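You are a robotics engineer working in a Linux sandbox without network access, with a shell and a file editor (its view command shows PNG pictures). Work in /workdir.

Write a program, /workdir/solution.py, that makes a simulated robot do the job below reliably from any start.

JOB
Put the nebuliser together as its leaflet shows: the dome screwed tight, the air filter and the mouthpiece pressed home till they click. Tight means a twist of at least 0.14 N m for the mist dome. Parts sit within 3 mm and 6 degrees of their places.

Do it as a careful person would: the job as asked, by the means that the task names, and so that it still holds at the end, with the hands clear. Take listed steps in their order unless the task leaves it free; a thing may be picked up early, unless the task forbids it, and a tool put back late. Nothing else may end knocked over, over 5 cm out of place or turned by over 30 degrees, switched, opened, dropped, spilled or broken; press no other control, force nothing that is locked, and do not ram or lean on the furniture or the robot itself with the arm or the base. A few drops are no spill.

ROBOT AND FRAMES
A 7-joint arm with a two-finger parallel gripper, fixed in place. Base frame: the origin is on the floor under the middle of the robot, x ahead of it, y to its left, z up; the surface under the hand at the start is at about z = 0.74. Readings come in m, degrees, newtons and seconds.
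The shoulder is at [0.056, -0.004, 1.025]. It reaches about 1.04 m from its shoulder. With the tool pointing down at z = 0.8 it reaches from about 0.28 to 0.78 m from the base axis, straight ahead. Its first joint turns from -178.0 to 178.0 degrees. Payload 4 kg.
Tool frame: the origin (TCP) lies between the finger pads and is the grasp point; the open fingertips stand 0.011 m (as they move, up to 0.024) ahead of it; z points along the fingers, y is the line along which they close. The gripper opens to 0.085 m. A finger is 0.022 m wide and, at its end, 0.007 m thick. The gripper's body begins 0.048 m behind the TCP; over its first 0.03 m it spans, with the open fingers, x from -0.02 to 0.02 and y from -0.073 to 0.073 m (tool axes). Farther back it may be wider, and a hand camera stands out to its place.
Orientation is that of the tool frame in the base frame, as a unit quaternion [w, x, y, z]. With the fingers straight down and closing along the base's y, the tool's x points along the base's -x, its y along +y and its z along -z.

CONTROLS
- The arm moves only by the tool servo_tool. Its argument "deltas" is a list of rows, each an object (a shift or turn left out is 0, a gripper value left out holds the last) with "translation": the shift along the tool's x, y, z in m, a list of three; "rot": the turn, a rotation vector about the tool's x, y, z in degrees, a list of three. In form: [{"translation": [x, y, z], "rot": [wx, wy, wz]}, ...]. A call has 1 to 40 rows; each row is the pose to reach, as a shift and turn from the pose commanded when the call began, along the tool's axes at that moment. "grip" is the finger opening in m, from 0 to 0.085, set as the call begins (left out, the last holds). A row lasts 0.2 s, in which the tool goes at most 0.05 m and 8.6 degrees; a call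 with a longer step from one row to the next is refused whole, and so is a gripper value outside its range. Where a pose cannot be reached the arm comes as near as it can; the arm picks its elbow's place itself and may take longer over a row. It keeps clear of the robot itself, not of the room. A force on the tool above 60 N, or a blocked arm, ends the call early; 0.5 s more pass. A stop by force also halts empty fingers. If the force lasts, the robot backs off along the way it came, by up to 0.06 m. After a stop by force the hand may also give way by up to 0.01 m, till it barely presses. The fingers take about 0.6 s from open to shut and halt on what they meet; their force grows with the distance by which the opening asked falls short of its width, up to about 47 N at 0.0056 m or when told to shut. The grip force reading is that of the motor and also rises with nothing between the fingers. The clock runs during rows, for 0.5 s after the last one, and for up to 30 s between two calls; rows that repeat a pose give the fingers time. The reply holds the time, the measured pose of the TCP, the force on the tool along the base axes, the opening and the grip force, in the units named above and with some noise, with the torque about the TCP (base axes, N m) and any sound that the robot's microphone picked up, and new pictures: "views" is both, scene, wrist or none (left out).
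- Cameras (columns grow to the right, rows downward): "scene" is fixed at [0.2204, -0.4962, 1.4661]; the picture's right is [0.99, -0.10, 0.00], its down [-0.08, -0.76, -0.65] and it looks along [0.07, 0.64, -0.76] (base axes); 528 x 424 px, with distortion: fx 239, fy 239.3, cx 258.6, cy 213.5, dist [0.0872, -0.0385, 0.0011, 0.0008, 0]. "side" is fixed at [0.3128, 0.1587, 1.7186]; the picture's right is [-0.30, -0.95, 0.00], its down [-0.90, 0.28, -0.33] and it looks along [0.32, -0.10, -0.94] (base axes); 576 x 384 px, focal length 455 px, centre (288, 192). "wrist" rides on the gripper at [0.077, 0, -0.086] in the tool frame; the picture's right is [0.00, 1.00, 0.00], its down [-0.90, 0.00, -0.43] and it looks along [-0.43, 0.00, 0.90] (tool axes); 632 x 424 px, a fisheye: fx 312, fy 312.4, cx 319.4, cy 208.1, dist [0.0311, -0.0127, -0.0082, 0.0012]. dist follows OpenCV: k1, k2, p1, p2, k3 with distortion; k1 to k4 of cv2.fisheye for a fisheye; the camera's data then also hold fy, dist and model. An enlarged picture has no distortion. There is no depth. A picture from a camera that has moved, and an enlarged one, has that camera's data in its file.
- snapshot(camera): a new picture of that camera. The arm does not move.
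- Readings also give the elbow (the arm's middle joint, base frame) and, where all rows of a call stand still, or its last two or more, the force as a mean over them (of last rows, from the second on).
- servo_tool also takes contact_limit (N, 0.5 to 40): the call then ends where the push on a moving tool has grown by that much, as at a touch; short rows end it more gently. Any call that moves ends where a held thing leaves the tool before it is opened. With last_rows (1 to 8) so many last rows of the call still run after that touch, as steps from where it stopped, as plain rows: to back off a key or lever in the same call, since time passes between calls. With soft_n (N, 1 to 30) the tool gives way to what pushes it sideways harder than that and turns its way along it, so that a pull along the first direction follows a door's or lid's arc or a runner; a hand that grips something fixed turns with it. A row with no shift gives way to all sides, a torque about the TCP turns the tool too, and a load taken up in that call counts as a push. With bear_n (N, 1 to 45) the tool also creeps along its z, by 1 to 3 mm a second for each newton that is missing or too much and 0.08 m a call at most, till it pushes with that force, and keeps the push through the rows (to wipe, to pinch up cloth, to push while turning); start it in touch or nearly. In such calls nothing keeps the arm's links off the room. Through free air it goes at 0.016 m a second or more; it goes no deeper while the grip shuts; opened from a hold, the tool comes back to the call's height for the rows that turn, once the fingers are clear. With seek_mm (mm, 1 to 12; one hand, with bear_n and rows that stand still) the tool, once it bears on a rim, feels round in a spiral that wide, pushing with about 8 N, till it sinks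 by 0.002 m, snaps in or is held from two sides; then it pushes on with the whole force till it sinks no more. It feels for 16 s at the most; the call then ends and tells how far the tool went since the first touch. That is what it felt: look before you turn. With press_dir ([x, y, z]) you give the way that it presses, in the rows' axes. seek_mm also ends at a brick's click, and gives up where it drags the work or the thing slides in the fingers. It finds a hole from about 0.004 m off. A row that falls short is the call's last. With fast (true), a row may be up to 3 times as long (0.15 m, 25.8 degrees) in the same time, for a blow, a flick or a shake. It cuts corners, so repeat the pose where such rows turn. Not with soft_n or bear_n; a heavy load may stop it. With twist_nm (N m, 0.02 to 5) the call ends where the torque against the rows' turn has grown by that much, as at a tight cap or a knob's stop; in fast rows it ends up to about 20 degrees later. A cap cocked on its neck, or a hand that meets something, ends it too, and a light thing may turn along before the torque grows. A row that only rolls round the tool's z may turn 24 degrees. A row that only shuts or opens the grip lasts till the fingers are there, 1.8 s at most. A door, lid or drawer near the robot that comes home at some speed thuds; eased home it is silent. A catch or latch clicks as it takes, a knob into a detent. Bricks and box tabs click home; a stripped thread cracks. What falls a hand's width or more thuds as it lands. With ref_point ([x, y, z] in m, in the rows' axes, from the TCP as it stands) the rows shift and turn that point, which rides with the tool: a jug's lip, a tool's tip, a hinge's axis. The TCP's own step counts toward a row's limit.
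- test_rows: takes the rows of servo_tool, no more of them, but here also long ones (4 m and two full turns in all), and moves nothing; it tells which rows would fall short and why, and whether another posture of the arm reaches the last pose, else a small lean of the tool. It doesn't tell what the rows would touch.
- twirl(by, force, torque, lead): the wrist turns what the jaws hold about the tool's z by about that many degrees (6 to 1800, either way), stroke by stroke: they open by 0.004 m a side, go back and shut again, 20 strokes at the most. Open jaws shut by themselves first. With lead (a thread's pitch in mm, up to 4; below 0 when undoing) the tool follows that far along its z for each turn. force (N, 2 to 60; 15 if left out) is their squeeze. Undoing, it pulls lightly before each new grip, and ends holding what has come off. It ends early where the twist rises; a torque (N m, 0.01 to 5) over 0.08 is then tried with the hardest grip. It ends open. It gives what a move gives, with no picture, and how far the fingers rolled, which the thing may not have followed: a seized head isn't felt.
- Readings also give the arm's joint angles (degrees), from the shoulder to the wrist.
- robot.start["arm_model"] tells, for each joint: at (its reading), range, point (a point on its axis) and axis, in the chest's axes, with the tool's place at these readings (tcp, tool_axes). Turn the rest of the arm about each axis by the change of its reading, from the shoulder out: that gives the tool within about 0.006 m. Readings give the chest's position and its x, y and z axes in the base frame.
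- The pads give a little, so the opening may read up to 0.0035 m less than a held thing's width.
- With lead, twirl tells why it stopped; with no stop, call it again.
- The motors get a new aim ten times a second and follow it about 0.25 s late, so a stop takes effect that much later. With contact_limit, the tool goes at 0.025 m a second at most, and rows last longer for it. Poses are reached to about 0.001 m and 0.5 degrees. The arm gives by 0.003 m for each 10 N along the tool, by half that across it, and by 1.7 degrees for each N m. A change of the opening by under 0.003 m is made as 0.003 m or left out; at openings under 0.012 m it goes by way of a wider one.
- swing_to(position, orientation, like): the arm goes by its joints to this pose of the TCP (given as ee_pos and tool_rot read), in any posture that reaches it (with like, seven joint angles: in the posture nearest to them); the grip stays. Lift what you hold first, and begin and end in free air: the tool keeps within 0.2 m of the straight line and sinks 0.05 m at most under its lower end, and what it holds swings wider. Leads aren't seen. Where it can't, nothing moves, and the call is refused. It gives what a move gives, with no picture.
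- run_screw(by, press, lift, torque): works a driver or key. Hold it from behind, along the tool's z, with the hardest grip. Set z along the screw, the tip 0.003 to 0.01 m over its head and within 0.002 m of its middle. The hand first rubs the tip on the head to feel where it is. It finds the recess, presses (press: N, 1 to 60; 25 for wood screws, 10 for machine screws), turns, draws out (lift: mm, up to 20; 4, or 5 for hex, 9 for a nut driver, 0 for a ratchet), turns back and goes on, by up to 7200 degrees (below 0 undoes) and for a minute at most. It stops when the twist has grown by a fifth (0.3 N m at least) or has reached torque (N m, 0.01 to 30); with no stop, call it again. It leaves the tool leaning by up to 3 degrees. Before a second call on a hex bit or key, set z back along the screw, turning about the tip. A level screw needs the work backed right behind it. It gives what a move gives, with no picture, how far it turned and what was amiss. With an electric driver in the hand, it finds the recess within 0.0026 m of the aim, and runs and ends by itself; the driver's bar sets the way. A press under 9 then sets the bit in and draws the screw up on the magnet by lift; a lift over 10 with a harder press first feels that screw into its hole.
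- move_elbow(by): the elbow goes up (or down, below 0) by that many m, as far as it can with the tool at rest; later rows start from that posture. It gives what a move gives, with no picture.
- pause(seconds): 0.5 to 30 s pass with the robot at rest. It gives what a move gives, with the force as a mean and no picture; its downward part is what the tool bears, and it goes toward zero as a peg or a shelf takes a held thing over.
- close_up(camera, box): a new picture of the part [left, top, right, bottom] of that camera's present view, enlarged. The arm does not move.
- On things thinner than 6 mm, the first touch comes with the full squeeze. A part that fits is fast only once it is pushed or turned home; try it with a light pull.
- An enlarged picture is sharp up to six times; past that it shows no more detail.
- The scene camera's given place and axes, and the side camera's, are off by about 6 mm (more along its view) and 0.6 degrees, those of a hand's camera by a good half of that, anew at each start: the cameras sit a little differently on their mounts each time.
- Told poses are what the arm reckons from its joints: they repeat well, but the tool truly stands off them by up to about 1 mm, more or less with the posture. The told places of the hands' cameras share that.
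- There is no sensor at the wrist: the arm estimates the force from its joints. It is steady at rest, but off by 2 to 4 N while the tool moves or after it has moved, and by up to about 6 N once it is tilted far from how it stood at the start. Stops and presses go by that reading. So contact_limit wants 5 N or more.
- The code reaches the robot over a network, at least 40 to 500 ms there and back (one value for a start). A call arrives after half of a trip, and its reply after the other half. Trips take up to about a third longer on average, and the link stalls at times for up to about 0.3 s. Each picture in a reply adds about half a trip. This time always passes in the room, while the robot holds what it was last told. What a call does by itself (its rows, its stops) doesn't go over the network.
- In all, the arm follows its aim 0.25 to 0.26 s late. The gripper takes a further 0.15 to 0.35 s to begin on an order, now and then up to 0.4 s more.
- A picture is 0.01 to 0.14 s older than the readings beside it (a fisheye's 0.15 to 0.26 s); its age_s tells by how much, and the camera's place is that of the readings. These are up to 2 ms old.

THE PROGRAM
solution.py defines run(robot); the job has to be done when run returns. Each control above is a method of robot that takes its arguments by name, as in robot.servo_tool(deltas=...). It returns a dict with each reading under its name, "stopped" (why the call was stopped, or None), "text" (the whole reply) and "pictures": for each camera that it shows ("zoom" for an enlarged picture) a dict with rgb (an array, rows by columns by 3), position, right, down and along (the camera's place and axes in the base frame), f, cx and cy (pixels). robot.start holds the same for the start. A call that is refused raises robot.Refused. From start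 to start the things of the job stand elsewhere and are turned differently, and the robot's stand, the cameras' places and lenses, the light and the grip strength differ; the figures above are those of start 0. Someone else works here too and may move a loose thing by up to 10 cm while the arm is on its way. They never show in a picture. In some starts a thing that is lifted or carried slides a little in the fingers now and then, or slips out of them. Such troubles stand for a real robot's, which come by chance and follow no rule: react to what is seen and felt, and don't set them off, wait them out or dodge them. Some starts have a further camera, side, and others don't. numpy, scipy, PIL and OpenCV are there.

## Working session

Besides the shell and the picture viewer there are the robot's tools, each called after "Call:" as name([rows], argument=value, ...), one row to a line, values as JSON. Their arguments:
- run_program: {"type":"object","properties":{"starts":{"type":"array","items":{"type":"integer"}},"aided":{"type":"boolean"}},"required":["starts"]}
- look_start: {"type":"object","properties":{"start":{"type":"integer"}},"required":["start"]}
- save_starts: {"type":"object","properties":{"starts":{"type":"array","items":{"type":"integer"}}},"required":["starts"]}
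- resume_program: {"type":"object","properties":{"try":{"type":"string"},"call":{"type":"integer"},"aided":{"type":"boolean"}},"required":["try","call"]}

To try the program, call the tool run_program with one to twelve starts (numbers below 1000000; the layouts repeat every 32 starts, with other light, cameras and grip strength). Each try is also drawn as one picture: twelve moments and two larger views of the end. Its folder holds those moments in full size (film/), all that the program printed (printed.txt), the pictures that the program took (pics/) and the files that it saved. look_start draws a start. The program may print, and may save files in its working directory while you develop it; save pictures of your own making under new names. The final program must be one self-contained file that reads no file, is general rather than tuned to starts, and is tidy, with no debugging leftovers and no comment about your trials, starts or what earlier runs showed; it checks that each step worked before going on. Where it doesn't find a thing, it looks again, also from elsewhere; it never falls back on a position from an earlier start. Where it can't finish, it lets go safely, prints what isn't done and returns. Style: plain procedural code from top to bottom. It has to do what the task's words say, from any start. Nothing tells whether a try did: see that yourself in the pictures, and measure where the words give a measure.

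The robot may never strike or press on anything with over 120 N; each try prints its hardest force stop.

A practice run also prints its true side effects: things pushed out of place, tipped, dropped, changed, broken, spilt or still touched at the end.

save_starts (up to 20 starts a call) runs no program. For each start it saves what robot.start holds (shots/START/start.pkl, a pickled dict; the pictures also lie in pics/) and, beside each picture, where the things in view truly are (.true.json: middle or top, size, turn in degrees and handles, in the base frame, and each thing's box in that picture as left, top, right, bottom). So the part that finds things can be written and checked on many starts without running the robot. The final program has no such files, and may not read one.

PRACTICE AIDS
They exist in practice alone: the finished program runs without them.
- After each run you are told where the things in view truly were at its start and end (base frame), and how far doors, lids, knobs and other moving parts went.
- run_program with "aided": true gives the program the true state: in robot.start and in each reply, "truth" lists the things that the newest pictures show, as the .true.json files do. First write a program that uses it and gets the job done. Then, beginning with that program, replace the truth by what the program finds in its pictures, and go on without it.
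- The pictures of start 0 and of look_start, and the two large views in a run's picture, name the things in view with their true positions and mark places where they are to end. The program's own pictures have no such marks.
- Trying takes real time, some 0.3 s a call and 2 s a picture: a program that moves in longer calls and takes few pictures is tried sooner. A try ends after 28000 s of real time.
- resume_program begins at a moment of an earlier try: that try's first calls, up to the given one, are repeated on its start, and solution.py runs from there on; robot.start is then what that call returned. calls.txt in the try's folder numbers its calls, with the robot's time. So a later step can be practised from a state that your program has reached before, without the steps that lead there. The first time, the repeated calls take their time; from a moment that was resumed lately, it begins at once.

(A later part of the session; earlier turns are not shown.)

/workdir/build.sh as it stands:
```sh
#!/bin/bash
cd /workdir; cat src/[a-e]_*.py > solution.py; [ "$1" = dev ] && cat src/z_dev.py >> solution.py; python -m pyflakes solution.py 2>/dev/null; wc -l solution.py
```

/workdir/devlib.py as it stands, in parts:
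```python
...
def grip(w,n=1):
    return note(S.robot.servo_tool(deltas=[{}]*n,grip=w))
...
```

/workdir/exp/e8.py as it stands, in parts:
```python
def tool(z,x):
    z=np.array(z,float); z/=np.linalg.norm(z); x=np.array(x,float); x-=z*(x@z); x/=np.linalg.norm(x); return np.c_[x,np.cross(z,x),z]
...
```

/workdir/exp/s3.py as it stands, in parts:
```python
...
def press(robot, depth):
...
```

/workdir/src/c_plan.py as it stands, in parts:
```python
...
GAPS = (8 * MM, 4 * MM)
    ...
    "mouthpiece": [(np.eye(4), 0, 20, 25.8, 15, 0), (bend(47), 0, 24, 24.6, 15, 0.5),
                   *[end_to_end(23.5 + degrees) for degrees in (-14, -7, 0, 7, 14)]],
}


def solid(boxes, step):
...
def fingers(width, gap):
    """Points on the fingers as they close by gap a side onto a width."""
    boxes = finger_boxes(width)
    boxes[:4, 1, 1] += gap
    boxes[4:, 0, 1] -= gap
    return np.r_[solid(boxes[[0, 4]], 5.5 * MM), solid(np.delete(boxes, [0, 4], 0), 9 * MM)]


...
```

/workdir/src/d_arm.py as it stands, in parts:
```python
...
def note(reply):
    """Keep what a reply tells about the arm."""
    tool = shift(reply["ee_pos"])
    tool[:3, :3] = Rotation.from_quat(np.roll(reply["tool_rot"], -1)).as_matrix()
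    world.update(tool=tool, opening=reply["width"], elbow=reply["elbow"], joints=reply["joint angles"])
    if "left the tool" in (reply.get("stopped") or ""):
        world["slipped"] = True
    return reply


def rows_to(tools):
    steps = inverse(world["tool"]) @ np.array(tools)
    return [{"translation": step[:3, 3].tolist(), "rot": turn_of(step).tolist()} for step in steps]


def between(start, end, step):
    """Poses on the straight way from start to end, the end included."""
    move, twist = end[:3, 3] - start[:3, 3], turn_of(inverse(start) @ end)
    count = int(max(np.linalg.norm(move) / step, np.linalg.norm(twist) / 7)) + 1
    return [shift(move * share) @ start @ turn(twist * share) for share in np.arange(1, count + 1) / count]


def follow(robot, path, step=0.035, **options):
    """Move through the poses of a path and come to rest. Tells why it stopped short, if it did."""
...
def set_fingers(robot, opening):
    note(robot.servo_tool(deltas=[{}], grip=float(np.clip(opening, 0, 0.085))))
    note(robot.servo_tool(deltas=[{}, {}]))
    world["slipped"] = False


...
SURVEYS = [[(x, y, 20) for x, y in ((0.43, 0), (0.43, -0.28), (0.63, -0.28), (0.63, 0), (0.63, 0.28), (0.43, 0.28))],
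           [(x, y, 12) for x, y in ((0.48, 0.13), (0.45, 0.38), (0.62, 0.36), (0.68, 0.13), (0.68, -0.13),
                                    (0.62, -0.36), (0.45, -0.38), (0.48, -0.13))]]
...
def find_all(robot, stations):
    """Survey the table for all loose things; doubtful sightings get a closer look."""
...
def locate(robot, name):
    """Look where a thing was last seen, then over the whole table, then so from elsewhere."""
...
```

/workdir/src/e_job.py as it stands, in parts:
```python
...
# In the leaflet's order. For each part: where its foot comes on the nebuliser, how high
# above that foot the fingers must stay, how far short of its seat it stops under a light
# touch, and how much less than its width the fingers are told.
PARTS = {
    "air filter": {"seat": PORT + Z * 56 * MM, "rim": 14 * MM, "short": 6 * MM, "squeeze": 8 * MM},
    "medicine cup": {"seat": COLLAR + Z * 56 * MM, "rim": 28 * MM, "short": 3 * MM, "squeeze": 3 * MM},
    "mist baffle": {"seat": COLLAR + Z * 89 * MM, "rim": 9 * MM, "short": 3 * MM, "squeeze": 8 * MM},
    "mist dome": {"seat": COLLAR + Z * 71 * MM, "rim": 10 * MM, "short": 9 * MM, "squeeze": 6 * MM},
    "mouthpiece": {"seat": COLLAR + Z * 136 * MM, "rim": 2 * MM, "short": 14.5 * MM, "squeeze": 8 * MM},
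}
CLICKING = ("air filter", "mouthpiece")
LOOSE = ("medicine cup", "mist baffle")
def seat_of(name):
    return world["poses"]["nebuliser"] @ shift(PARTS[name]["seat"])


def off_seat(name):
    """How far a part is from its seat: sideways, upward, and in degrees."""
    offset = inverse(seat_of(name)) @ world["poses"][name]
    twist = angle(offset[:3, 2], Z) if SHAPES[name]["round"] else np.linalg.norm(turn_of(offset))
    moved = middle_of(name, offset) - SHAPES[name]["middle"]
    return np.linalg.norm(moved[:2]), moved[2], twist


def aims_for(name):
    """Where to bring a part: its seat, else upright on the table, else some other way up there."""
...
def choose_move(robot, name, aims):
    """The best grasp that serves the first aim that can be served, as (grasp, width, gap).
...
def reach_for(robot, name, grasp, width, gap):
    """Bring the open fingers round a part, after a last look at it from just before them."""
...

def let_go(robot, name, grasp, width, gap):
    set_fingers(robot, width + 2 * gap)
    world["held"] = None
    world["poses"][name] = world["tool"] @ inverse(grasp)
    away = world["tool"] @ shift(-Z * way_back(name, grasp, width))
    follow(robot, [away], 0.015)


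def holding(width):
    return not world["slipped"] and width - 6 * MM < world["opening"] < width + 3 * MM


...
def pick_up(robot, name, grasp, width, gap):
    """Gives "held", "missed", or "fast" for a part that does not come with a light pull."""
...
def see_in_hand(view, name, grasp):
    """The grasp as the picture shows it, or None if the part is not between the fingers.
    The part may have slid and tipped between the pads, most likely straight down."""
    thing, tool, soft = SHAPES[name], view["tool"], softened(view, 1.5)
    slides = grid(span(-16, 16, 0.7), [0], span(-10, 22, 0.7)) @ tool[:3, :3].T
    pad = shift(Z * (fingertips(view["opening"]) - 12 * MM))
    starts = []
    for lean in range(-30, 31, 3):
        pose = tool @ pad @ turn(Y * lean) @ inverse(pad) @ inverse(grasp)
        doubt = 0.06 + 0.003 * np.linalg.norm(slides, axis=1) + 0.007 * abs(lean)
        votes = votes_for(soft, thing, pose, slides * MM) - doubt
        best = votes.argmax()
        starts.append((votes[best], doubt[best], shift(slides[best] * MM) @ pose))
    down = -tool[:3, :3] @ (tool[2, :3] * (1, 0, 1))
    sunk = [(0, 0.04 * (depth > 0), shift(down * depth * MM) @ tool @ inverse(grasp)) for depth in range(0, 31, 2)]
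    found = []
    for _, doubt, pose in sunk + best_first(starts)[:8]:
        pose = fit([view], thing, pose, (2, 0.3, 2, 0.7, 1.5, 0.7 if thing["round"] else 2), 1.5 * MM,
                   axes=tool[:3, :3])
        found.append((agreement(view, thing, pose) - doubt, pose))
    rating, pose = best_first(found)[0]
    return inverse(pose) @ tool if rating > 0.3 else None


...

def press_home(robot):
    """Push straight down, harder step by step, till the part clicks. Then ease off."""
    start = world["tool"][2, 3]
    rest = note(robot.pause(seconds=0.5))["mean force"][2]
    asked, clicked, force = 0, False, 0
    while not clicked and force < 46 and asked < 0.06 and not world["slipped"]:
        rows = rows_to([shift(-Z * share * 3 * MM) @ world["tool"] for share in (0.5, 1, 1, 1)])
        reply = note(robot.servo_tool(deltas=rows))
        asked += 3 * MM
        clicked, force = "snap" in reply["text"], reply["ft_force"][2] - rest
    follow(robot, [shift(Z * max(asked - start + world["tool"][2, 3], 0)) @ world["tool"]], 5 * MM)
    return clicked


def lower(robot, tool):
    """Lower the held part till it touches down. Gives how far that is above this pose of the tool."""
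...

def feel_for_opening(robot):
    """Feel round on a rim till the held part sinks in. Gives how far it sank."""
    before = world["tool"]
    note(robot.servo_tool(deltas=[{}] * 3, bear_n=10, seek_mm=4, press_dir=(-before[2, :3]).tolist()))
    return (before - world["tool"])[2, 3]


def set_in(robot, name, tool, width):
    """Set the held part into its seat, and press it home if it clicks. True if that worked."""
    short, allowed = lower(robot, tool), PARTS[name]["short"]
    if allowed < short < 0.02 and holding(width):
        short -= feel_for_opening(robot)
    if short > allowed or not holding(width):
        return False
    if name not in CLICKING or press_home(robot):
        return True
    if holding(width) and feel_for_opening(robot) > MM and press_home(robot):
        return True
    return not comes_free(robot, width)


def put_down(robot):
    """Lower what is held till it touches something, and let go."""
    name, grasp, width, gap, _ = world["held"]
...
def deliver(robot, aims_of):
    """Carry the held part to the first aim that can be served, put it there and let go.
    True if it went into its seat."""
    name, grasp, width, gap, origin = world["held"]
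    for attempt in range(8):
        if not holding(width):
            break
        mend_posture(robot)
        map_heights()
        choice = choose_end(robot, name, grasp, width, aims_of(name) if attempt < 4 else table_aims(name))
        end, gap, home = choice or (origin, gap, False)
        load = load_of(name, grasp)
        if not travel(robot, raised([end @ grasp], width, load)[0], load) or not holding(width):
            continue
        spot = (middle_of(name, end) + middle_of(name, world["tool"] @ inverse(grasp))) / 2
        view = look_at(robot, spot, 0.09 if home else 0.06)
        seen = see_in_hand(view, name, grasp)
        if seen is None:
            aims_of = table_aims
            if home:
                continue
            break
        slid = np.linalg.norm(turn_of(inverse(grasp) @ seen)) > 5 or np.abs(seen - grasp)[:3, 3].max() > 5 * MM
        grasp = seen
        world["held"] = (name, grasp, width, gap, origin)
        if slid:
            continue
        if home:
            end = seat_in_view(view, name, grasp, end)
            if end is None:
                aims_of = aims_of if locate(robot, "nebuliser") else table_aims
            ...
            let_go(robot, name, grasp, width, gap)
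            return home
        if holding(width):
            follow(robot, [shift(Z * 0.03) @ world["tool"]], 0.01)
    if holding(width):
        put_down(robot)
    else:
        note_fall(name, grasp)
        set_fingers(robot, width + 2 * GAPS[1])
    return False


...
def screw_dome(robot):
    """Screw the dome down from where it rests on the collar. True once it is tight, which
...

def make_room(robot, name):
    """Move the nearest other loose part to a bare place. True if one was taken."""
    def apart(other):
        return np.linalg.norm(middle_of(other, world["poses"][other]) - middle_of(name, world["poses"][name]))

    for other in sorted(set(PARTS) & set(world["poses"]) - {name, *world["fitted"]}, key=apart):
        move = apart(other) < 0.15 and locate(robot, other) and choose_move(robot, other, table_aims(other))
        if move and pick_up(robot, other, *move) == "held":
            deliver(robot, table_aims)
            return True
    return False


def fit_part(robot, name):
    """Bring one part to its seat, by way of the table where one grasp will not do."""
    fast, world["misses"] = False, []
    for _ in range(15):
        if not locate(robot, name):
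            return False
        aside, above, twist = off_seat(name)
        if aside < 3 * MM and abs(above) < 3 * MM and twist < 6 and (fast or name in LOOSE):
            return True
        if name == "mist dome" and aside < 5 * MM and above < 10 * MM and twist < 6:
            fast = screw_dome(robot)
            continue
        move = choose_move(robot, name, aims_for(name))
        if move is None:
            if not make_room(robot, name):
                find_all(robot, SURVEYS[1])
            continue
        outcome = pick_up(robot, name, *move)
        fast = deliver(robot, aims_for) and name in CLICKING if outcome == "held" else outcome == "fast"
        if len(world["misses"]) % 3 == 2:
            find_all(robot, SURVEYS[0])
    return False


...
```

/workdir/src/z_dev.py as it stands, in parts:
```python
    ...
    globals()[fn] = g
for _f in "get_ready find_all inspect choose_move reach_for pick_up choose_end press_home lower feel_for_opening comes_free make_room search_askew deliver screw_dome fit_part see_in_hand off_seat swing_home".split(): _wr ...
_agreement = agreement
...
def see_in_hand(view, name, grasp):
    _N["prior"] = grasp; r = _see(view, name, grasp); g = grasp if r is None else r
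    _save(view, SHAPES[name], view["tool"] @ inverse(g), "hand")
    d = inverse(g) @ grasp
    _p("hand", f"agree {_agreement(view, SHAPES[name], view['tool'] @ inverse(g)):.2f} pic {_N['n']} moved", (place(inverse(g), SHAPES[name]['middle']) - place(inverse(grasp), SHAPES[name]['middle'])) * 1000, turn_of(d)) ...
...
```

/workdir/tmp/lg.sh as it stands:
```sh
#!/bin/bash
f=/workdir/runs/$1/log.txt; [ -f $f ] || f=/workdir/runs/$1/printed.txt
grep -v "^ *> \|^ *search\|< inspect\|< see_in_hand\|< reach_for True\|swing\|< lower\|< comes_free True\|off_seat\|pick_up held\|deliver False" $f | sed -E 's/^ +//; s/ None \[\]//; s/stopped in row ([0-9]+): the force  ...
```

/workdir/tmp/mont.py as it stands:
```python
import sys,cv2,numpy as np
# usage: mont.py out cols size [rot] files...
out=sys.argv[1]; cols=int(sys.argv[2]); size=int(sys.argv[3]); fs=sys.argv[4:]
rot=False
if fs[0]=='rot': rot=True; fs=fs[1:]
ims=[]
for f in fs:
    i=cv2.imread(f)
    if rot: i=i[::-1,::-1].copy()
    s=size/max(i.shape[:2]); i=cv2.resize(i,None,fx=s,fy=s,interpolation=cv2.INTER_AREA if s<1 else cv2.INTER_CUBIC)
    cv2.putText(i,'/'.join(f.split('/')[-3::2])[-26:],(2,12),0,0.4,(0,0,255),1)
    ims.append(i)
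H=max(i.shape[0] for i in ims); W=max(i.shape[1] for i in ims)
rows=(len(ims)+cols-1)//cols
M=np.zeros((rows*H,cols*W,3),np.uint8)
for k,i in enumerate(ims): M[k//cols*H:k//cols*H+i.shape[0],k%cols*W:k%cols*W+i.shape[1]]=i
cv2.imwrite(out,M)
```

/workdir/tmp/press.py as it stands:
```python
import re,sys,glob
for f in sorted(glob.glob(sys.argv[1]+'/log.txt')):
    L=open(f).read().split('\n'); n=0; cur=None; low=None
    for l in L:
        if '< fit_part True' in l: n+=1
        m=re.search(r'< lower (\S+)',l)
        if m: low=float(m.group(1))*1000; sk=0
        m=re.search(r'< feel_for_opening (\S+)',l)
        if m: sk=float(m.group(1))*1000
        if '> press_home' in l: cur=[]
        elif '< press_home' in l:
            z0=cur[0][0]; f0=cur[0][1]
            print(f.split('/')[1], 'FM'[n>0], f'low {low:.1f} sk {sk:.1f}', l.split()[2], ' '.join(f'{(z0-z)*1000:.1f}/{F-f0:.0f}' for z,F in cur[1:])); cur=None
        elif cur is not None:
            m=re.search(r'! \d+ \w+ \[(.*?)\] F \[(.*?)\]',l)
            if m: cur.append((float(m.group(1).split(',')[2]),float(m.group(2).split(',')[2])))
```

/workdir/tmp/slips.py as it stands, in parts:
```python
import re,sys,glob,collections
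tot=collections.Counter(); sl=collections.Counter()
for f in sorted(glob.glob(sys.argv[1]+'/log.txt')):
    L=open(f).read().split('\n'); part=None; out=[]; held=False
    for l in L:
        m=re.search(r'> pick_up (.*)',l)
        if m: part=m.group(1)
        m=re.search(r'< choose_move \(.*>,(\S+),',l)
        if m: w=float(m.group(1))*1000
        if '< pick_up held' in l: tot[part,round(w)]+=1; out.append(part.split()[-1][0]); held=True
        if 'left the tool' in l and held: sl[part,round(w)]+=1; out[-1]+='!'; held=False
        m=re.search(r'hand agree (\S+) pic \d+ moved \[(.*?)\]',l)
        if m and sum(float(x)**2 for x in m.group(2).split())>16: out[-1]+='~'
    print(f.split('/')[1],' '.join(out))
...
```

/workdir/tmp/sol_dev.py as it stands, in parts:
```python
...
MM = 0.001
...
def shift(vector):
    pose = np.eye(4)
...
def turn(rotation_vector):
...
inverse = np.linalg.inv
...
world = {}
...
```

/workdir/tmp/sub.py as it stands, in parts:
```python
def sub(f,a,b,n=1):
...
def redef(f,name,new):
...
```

```bash
cd /workdir
grep -h "hand agree" runs/02[5678]*/log.txt | awk '{print $3}' | sort -n | head -30 | tr '\n' ' '; cat tmp/sub.py
cat > tmp/ed1.py <<'E'
import sys; sys.path.insert(0,'tmp')
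from sub import *
f='src/e_job.py'
sub(f,'"rim": 14 * MM, "short": 6 * MM, "squeeze": 8 * MM','"rim": 14 * MM, "short": 6 * MM, "squeeze": 12 * MM')
sub(f,'"short": 3 * MM, "squeeze": 3 * MM','"short": 3 * MM, "squeeze": 5 * MM')
sub(f,'"rim": 9 * MM, "short": 3 * MM, "squeeze": 8 * MM','"rim": 9 * MM, "short": 3 * MM, "squeeze": 12 * MM')
sub(f,'"short": 14.5 * MM, "squeeze": 8 * MM','"short": 9.5 * MM, "squeeze": 13 * MM')
sub(f,'''how far short of its seat it stops under a light
# touch, and''','''how far short of its seat it may stop under a light
# push, and''')
redef(f,'press_home','''def press(robot, limit, lowest):
    """Push straight down, harder step by step, till the part clicks, the push reaches limit or the
    tool sinks to this height. Each step makes up for the arm giving sideways and tipping. Then ease off."""
    start = asked = world["tool"]
    rest = np.array(note(robot.pause(seconds=0.5))["mean force"])
    force = np.zeros(3)
    for _ in range(25):
        if world["fast"] or world["slipped"] or force[2] > limit or world["tool"][2, 3] < lowest:
            break
        aim = shift((world["tool"] - start)[:3, 3] + np.r_[0.3 * force[:2], -3] * MM) @ start
        asked = asked @ inverse(world["tool"]) @ aim
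        rows = rows_to(between(world["tool"], aim, 2 * MM) + [aim] * 2)
        force = note(robot.servo_tool(deltas=rows))["ft_force"] - rest
    follow(robot, [world["tool"] @ inverse(asked) @ world["tool"]], 5 * MM)
''')
redef(f,'feel_for_opening','''def feel_for_opening(robot):
    """Feel round on a rim till the held part sinks in."""
    note(robot.servo_tool(deltas=[{}] * 3, bear_n=10, seek_mm=4, press_dir=(-world["tool"][2, :3]).tolist()))
''')
redef(f,'set_in','''def set_in(robot, name, tool, width):
    """Set the held part into its seat, and press it home if it clicks. True if it went in."""
    def on_rim():
        return holding(width) and PARTS[name]["short"] < (world["tool"] - tool)[2, 3] < 0.02

    lower(robot, tool)
    if name in CLICKING and on_rim():
        press(robot, 14, tool[2, 3] + PARTS[name]["short"] - MM)
    if on_rim():
        feel_for_opening(robot)
    if (world["tool"] - tool)[2, 3] > PARTS[name]["short"] or not holding(width):
        return False
    if name in CLICKING:
        press(robot, 48, tool[2, 3] - 4 * MM)
    return True
''')
sub(f,'''def make_room(''','''def press_on_shoulder(robot):
    """Press the mouthpiece home with the fingertips over the shoulder of its socket, where they
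    cannot slide past."""
    name, seat = "mouthpiece", seat_of("mouthpiece")
    aim = dict(next(aims_for(name)), holds=[NECK], floor=seat[2, 3] + 20 * MM)
    move = choose_move(robot, name, [aim])
    if move and reach_for(robot, name, *move):
        grasp, width, _ = move
        set_fingers(robot, width - PARTS[name]["squeeze"])
        press(robot, 48, (seat @ grasp)[2, 3] - 10 * MM)
        let_go(robot, name, *move)


def make_room(''')
redef(f,'fit_part','''def move_part(robot, name):
    """Take a part to its seat, or to the table where one grasp will not do."""
    move = choose_move(robot, name, aims_for(name))
    if move is None:
        if not make_room(robot, name):
            find_all(robot, SURVEYS[1])
        return
    outcome = pick_up(robot, name, *move)
    world["fast"] = outcome == "fast" and name in CLICKING
    if outcome == "held":
        deliver(robot, aims_for)
    elif len(world["misses"]) % 3 == 2:
        find_all(robot, SURVEYS[0])


def fit_part(robot, name):
    """Work on a part till it is seen in its seat and, unless it lies loose there, is known to be fast."""
    world.update(fast=False, misses=[])
    pressed = False
    for _ in range(30):
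        if not locate(robot, name):
            return False
        aside, above, twist = off_seat(name)
        if aside < 3 * MM and abs(above) < 3 * MM and twist < 6 and (world["fast"] or name in LOOSE):
            return True
        entered = aside < 5 * MM and abs(above) < 14 * MM and twist < 6
        pressed = name == "mouthpiece" and entered and not pressed
        if pressed:
            world["fast"] = False
            press_on_shoulder(robot)
        elif name == "mist dome" and entered and above < 10 * MM:
            world["fast"] = screw_dome(robot)
        else:
            move_part(robot, name)
    return False
''')
sub(f,'''    """Carry the held part to the first aim that can be served, put it there and let go.
    True if it went into its seat."""''','''    """Carry the held part to the first aim that can be served, put it there and let go."""''')
sub(f,'''            let_go(robot, name, grasp, width, gap)
            return home
''','''            let_go(robot, name, grasp, width, gap)
            return
''')
sub(f,'''        set_fingers(robot, width + 2 * GAPS[1])
    return False
''','''        set_fingers(robot, width + 2 * GAPS[1])
''')
sub('src/c_plan.py','''(-14, -7, 0, 7, 14)]],
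}
''','''(-14, -7, 0, 7, 14)]],
}
NECK = (turn(Z * 90), 20, 32, 23, 180, 0)
''')
sub('src/d_arm.py','''        world["slipped"] = True
''','''        world["slipped"] = True
    if "snap" in reply.get("text", ""):
        world["fast"] = True
''')
sub('src/z_dev.py','choose_end press_home lower','choose_end press press_on_shoulder set_in lower')
E
python tmp/ed1.py; grep -n "snap" -r start0 | head -3; cat build.sh
```

```text
0.01 0.01 0.02 0.02 0.19 0.34 0.35 0.44 0.51 0.58 0.58 0.59 0.59 0.59 0.62 0.62 0.62 0.64 0.64 0.65 0.65 0.65 0.65 0.67 0.67 0.67 0.67 0.68 0.68 0.69 def sub(f,a,b,n=1):
    f='/workdir/src/'+f; s=open(f).read(); assert a in s,(f,a); open(f,'w').write(s.replace(a,b,n))
def redef(f,name,new):
    import re
    f='/workdir/src/'+f; s=open(f).read(); m=re.search(r'^def '+name+r'\(.*?(?=^\S|\Z)(?<=\n)',s[0:],re.S|re.M)
    i=s.index('\ndef '+name+'(')+1; j=i+4
    m=re.search(r'\n\n\n\S',s[j:]); j=j+m.start()+1 if m else len(s)
    open(f,'w').write(s[:i]+new.strip('\n')+'\n'+s[j:])
#!/bin/bash
cd /workdir; cat src/[a-e]_*.py > solution.py; [ "$1" = dev ] && cat src/z_dev.py >> solution.py; python -m pyflakes solution.py 2>/dev/null; wc -l solution.pyTraceback (most recent call last):
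  File "/workdir/tmp/ed1.py", line 4, in <module>
    sub(f,'"rim": 14 * MM, "short": 6 * MM, "squeeze": 8 * MM','"rim": 14 * MM, "short": 6 * MM, "squeeze": 12 * MM')
    ~~~^^^^^^^^^^^^^^^^^^^^^^^^^^^^^^^^^^^^^^^^^^^^^^^^^^^^^^^^^^^^^^^^^^^^^^^^^^^^^^^^^^^^^^^^^^^^^^^^^^^^^^^^^^^^^^
  File "/workdir/tmp/sub.py", line 2, in sub
    f='/workdir/src/'+f; s=open(f).read(); assert a in s,(f,a); open(f,'w').write(s.replace(a,b,n))
                           ~~~~^^^
FileNotFoundError: [Errno 2] No such file or directory: '/workdir/src/src/e_job.py'
```

```bash
cd /workdir; sed -i "s#'src/#'#g" tmp/ed1.py; python tmp/ed1.py && ./build.sh dev; grep  "hand agree 0.[1-5]" runs/02[5678]*/log.txt | sed -E 's/ +/ /g'
```

```text
1636 solution.py
runs/027_start15/log.txt: hand agree 0.58 pic 34 moved [-0.2 -0.1 -1.6] [-0.1 0.4 -0. ]
runs/027_start15/log.txt: hand agree 0.44 pic 49 moved [ 6.2 0.1 -6.3] [ 0.2 -3.8 -0.4]
runs/027_start15/log.txt: hand agree 0.58 pic 52 moved [ 0.1 -0. -0.1] [-0. -0.1 0.1]
runs/027_start16/log.txt: hand agree 0.19 pic 47 moved [0. 0. 0.] [0. 0. 0.]
runs/027_start19/log.txt: hand agree 0.51 pic 46 moved [-0.9 0.7 1.6] [ 0. 0.1 -1.7]
runs/028_start22/log.txt: hand agree 0.59 pic 87 moved [ 5.6 -0.1 -7.1] [-0. -3.5 -0.3]
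runs/028_start24/log.txt: hand agree 0.35 pic 58 moved [ 0. -0.3 0.4] [ 0. -0.6 -1.6]
runs/028_start27/log.txt: hand agree 0.34 pic 46 moved [ 0.1 -0.1 1. ] [-0. -0.1 -1.1]
runs/028_start29/log.txt: hand agree 0.59 pic 42 moved [ 1.4 -0.1 -1.3] [-0. 0.2 -0. ]
runs/028_start29/log.txt: hand agree 0.59 pic 61 moved [ 0.2 -0. -1. ] [ 0. 0.7 -0.2]
```

```bash
cd /workdir; python tmp/mont.py tmp/m.png 3 520 runs/027_start15/d049_hand.jpg runs/027_start15/d052_hand.jpg runs/027_start19/d046_hand.jpg runs/028_start27/d046_hand.jpg runs/028_start29/d061_hand.jpg runs/028_start22/d087_hand.jpg; grep -A8 "hand agree 0.34 pic 46" runs/028_start27/log.txt | cut -c1-150
```

```text
  hand agree 0.34 pic 46 moved [ 0.1 -0.1  1. ] [-0.  -0.1 -1.1]
  > lower
   ! 364 servo_tool [0.5081, 0.1514, 0.7665] F [0.0, -1.4, 4.8] w 0.0218 q [76, 74, 40, 92, 26, 53, -135] None []
   ! 365 servo_tool [0.508, 0.1514, 0.7665] F [2.0, -1.3, 1.3] w 0.0218 q [76, 74, 40, 93, 26, 52, -135] stopped in row 3: the force on the tool chang
   ! 366 servo_tool [0.5077, 0.1515, 0.7666] F [0.2, -1.6, 1.7] w 0.0218 q [76, 74, 40, 93, 26, 52, -135] stopped in row 4: the force on the tool chan
  < lower 0.0030 0s
 < deliver False 2s
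 > inspect mouthpiece
  search 0.84
```

View /workdir/tmp/m.png

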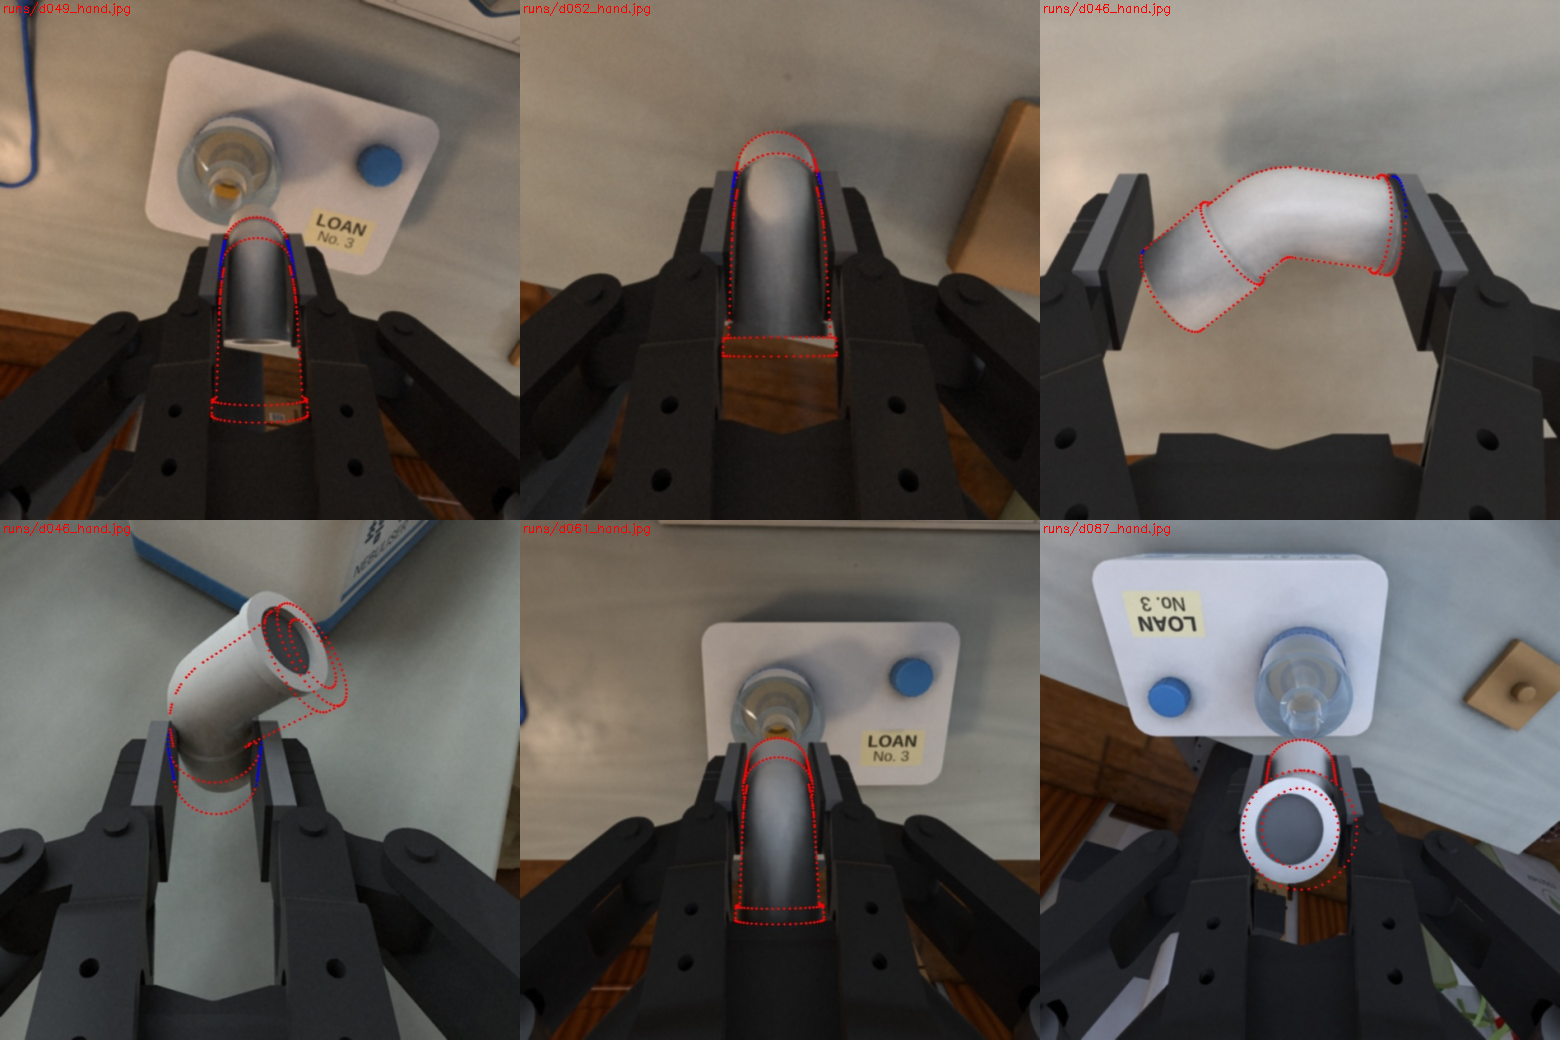

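```bash
cd /workdir; cat > tmp/ed2.py <<'E'
import sys; sys.path.insert(0,'tmp')
from sub import *
f='e_job.py'
sub(f,'''    """The grasp as the picture shows it, or None if the part is not between the fingers.
    The part may have slid and tipped between the pads, most likely straight down."""''','''    """The grasp as the picture shows it, as (score, grasp). The part may have slid and tipped
    between the pads, most likely straight down."""''')
sub(f,"    return inverse(pose) @ tool if rating > 0.3 else None\n","    return rating, inverse(pose) @ tool\n")
sub(f,'''        seen = see_in_hand(view, name, grasp)
        if seen is None:
            aims_of = table_aims
            if home:
                continue
            break
''','''        rating, seen = see_in_hand(view, name, grasp)
        if home and rating < 0.48:
            aims_of = table_aims
            continue
        if rating < 0.3:
            break
''')
sub('z_dev.py','g = grasp if r is None else r','g = r[1]')
E
python tmp/ed2.py; ./build.sh dev
```

```text
1636 solution.py
```

Call:
run_program(starts=[24,29,22,0,7,9])

```text
start 24: the program ran to its end; ended at 902 s after 434 calls; force stops 0; side effects: none; picture: runs/034_start24/film.png
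truly, at the start (base frame, m): nebuliser middle [0.688, -0.071, 0.781], turned -92.0 degrees; medicine cup middle [0.742, 0.147, 0.76], turned 79.0 degrees; mist baffle middle [0.666, 0.193, 0.754], turned 90.0 degrees; air filter middle [0.684, 0.353, 0.754], turned 77.0 degrees; mist dome middle [0.542, -0.275, 0.769], turned -83.0 degrees; mouthpiece middle [0.545, 0.144, 0.752], turned 166.0 degrees; drying peg middle [0.565, -0.18, 0.752], turned -90.0 degrees
truly, at the end (base frame, m): nebuliser middle [0.688, -0.07, 0.781], turned -93.0 degrees; medicine cup middle [0.696, -0.031, 0.816], turned 74.0 degrees; mist baffle middle [0.696, -0.031, 0.843], turned 86.0 degrees; air filter middle [0.711, -0.129, 0.81], turned 29.0 degrees; mist dome middle [0.695, -0.03, 0.852], turned -138.0 degrees; mouthpiece middle [0.688, -0.03, 0.907], turned -92.0 degrees; drying peg middle [0.565, -0.18, 0.752], turned -90.0 degrees
The nebuliser is assembled.

start 29: the program ran to its end; ended at 759 s after 429 calls; force stops 0; side effects: none; picture: runs/034_start29/film.png
truly, at the start (base frame, m): nebuliser middle [0.67, -0.035, 0.781], turned -87.0 degrees; medicine cup middle [0.748, 0.163, 0.76], turned 62.0 degrees; mist baffle middle [0.648, 0.144, 0.754], turned -14.0 degrees; air filter middle [0.585, 0.243, 0.754], turned -160.0 degrees; mist dome middle [0.633, -0.224, 0.769], turned -104.0 degrees; mouthpiece middle [0.555, -0.069, 0.752], turned -53.0 degrees; yellow lead middle [0.592, 0.367, 0.743]; blue lead middle [0.697, 0.274, 0.743]; yellow plug middle [0.698, 0.341, 0.746], turned -90.0 degrees; yellow plug middle [0.698, 0.393, 0.746], turned -90.0 degrees
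truly, at the end (base frame, m): nebuliser middle [0.67, -0.035, 0.781], turned -87.0 degrees; medicine cup middle [0.674, 0.005, 0.816], turned 20.0 degrees; mist baffle middle [0.674, 0.005, 0.843], turned 4.0 degrees; air filter middle [0.699, -0.092, 0.81], turned -173.0 degrees; mist dome middle [0.674, 0.005, 0.852], turned -162.0 degrees; mouthpiece middle [0.667, 0.005, 0.906], turned -88.0 degrees
The nebuliser is assembled.

start 22: the program ran to its end; ended at 1473 s after 781 calls; force stops 0; side effects: none; picture: runs/034_start22/film.png
truly, at the start (base frame, m): nebuliser middle [0.603, 0.095, 0.781], turned 118.0 degrees; medicine cup middle [0.558, 0.328, 0.76], turned -34.0 degrees; mist baffle middle [0.678, 0.353, 0.754], turned -3.0 degrees; air filter middle [0.571, 0.248, 0.754], turned 148.0 degrees; mist dome middle [0.566, -0.249, 0.769], turned 4.0 degrees; mouthpiece middle [0.64, -0.089, 0.755], turned -68.0 degrees; drying peg middle [0.664, -0.149, 0.752], turned -93.0 degrees
truly, at the end (base frame, m): nebuliser middle [0.602, 0.094, 0.781], turned 116.0 degrees; medicine cup middle [0.615, 0.056, 0.816], turned -69.0 degrees; mist baffle middle [0.615, 0.057, 0.843], turned -49.0 degrees; air filter middle [0.553, 0.135, 0.81], turned 84.0 degrees; mist dome middle [0.615, 0.056, 0.852], turned -46.0 degrees; mouthpiece middle [0.621, 0.059, 0.907], turned 116.0 degrees; drying peg middle [0.665, -0.149, 0.752], turned -93.0 degrees
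The nebuliser is assembled.

start 0: the program ran to its end; ended at 1063 s after 451 calls; force stops 0; side effects: neb mouth on the floor; picture: runs/034_start0/film.png
truly, at the start (base frame, m): nebuliser middle [0.716, -0.053, 0.781], turned 94.0 degrees; medicine cup middle [0.678, 0.336, 0.76], turned 165.0 degrees; mist baffle middle [0.766, 0.23, 0.754], turned -80.0 degrees; air filter middle [0.6, 0.28, 0.754], turned -18.0 degrees; mist dome middle [0.542, 0.062, 0.769], turned 134.0 degrees; mouthpiece middle [0.623, -0.236, 0.752], turned 157.0 degrees; drying peg middle [0.565, -0.18, 0.752], turned -90.0 degrees
truly, at the end (base frame, m): nebuliser middle [0.719, -0.053, 0.781], turned 88.0 degrees; medicine cup middle [0.713, -0.092, 0.816], turned 119.0 degrees; mist baffle middle [0.713, -0.092, 0.843], turned -130.0 degrees; air filter middle [0.695, 0.006, 0.81], turned 10.0 degrees; mist dome middle [0.713, -0.092, 0.852], turned 84.0 degrees; mouthpiece middle [0.353, 0.062, 0.012], turned -16.0 degrees; drying peg middle [0.565, -0.18, 0.752], turned -90.0 degrees
Not done: mouthpiece

start 7: the program ran to its end; ended at 744 s after 371 calls; force stops 0; side effects: none; picture: runs/034_start7/film.png
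truly, at the start (base frame, m): nebuliser middle [0.565, -0.095, 0.781], turned 85.0 degrees; medicine cup middle [0.524, 0.313, 0.76], turned 166.0 degrees; mist baffle middle [0.677, 0.107, 0.754], turned 15.0 degrees; air filter middle [0.458, -0.197, 0.754], turned -72.0 degrees; mist dome middle [0.717, -0.021, 0.769], turned -30.0 degrees; mouthpiece middle [0.546, -0.394, 0.752], turned -101.0 degrees; drying peg middle [0.515, -0.28, 0.752], turned -90.0 degrees
truly, at the end (base frame, m): nebuliser middle [0.565, -0.095, 0.781], turned 84.0 degrees; medicine cup middle [0.557, -0.135, 0.816], turned 115.0 degrees; mist baffle middle [0.556, -0.135, 0.843], turned -40.0 degrees; air filter middle [0.546, -0.035, 0.81], turned -52.0 degrees; mist dome middle [0.556, -0.134, 0.852], turned 142.0 degrees; mouthpiece middle [0.563, -0.135, 0.906], turned 84.0 degrees; drying peg middle [0.515, -0.28, 0.752], turned -90.0 degrees
The nebuliser is assembled.

start 9: the program ran to its end; ended at 775 s after 382 calls; force stops 0; side effects: none; picture: runs/034_start9/film.png
truly, at the start (base frame, m): nebuliser middle [0.617, 0.006, 0.781], turned 68.0 degrees; medicine cup middle [0.733, 0.261, 0.76], turned -69.0 degrees; mist baffle middle [0.778, 0.142, 0.754], turned -88.0 degrees; air filter middle [0.761, -0.043, 0.754], turned 162.0 degrees; mist dome middle [0.731, -0.255, 0.769], turned 53.0 degrees; mouthpiece middle [0.579, -0.24, 0.754], turned 96.0 degrees; yellow lead middle [0.592, 0.517, 0.743]; blue lead middle [0.697, 0.424, 0.743]; yellow plug middle [0.698, 0.491, 0.746], turned -90.0 degrees
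truly, at the end (base frame, m): nebuliser middle [0.618, 0.006, 0.781], turned 66.0 degrees; medicine cup middle [0.598, -0.028, 0.816], turned -62.0 degrees; mist baffle middle [0.597, -0.028, 0.843], turned -82.0 degrees; air filter middle [0.617, 0.07, 0.81], turned 168.0 degrees; mist dome middle [0.597, -0.028, 0.852], turned -114.0 degrees; mouthpiece middle [0.604, -0.031, 0.907], turned 66.0 degrees; drying peg middle [0.565, -0.18, 0.752], turned -90.0 degrees
The nebuliser is assembled.
```

```bash
cd /workdir; tmp/lg.sh 034_start0 | grep -v "move_elbow\|search_askew" | awk '/fit_part True/{n++} n>=4' | head -50; python tmp/slips.py 'runs/034*'; sed -i 's/press_home/press/g' tmp/press.py
```

```text
< fit_part True
seen mouthpiece 0.86 pic 42 <[ 617.2 -204.7  754.4] z[0.38,-0.92,-0.06] x[-0.08,0.03,-1.0]>
< choose_move (<[-17.5 -23.9  56.4] z[0.82,0.42,-0.39] x[0.57,-0.6,0.56]>,0.0246,0.0080)
reach_for agree 0.90 pic 43 <[ 618.  -205.7  755.3] z[0.38,-0.92,-0.08] x[-0.1,0.05,-0.99]>
< choose_end (<[572.3 174.5 740. ] z[0,0,1.0] x[0.5,0.87,0]>,0.0080,False)
! 335 [0.5869,0.1079,0.8544] F [3.5,-1.4,0.9] w 0.0115 stopped in row 11: the held thing left the tool; the commanded pose is []
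! 336 [0.5869,0.108,0.8544] F [2.2,-0.3,2.2] w 0.0325 None ['heard: thud,thud']
< deliver None
UNSEEN mouthpiece 0.00 pic 45 <[579.8 139.1 740. ] z[0,0,1.0] x[1.0,0,0]>
! 347 [0.5962,0.1337,1.0658] F [1.2,0.9,3.2] w 0.0325 None ['OOR: row 5 (row 5: joint 6 at its end; short by 0.021 m and 1.0 degrees)']
UNSEEN mouthpiece 0.00 pic 47 <[579.8 139.1 740. ] z[0,0,1.0] x[1.0,0,0]>
UNSEEN mouthpiece 0.00 pic 49 <[579.8 139.1 740. ] z[0,0,1.0] x[1.0,0,0]>
UNSEEN mouthpiece 0.00 pic 51 <[579.8 139.1 740. ] z[0,0,1.0] x[1.0,0,0]>
< find_all None
UNSEEN mouthpiece 0.00 pic 53 <[579.8 139.1 740. ] z[0,0,1.0] x[1.0,0,0]>
! 396 [0.5952,0.1336,1.0638] F [-0.4,-0.9,1.0] w 0.0325 None ['OOR: row 5 (row 5: joint 6 at its end; short by 0.023 m and 0 degrees)']
UNSEEN mouthpiece 0.00 pic 55 <[579.8 139.1 740. ] z[0,0,1.0] x[1.0,0,0]>
UNSEEN mouthpiece 0.00 pic 57 <[579.8 139.1 740. ] z[0,0,1.0] x[1.0,0,0]>
UNSEEN mouthpiece 0.00 pic 59 <[579.8 139.1 740. ] z[0,0,1.0] x[1.0,0,0]>
< find_all None
UNSEEN mouthpiece 0.00 pic 61 <[579.8 139.1 740. ] z[0,0,1.0] x[1.0,0,0]>
< fit_part False
! 450 [0.5945,0.1333,1.0662] F [-1.3,-0.9,1.7] w 0.0325 None ['OOR: row 5 (row 5: joint 6 at its end; short by 0.021 m and 0 degrees)']
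034_start0 f! c b d d m!
034_start22 f c! c b d d m m m~~! m~ m m m~ m! m m m m
034_start24 f c b d d m m
034_start29 f c b d d m m m
034_start7 f c b d~ d m m
034_start9 f c b d d m m
('air filter', 27) 6 0
('medicine cup', 42) 7 2
('mist baffle', 13) 6 0
('mist dome', 59) 12 0
('mouthpiece', 25) 3 1
('mouthpiece', 26) 19 2
```

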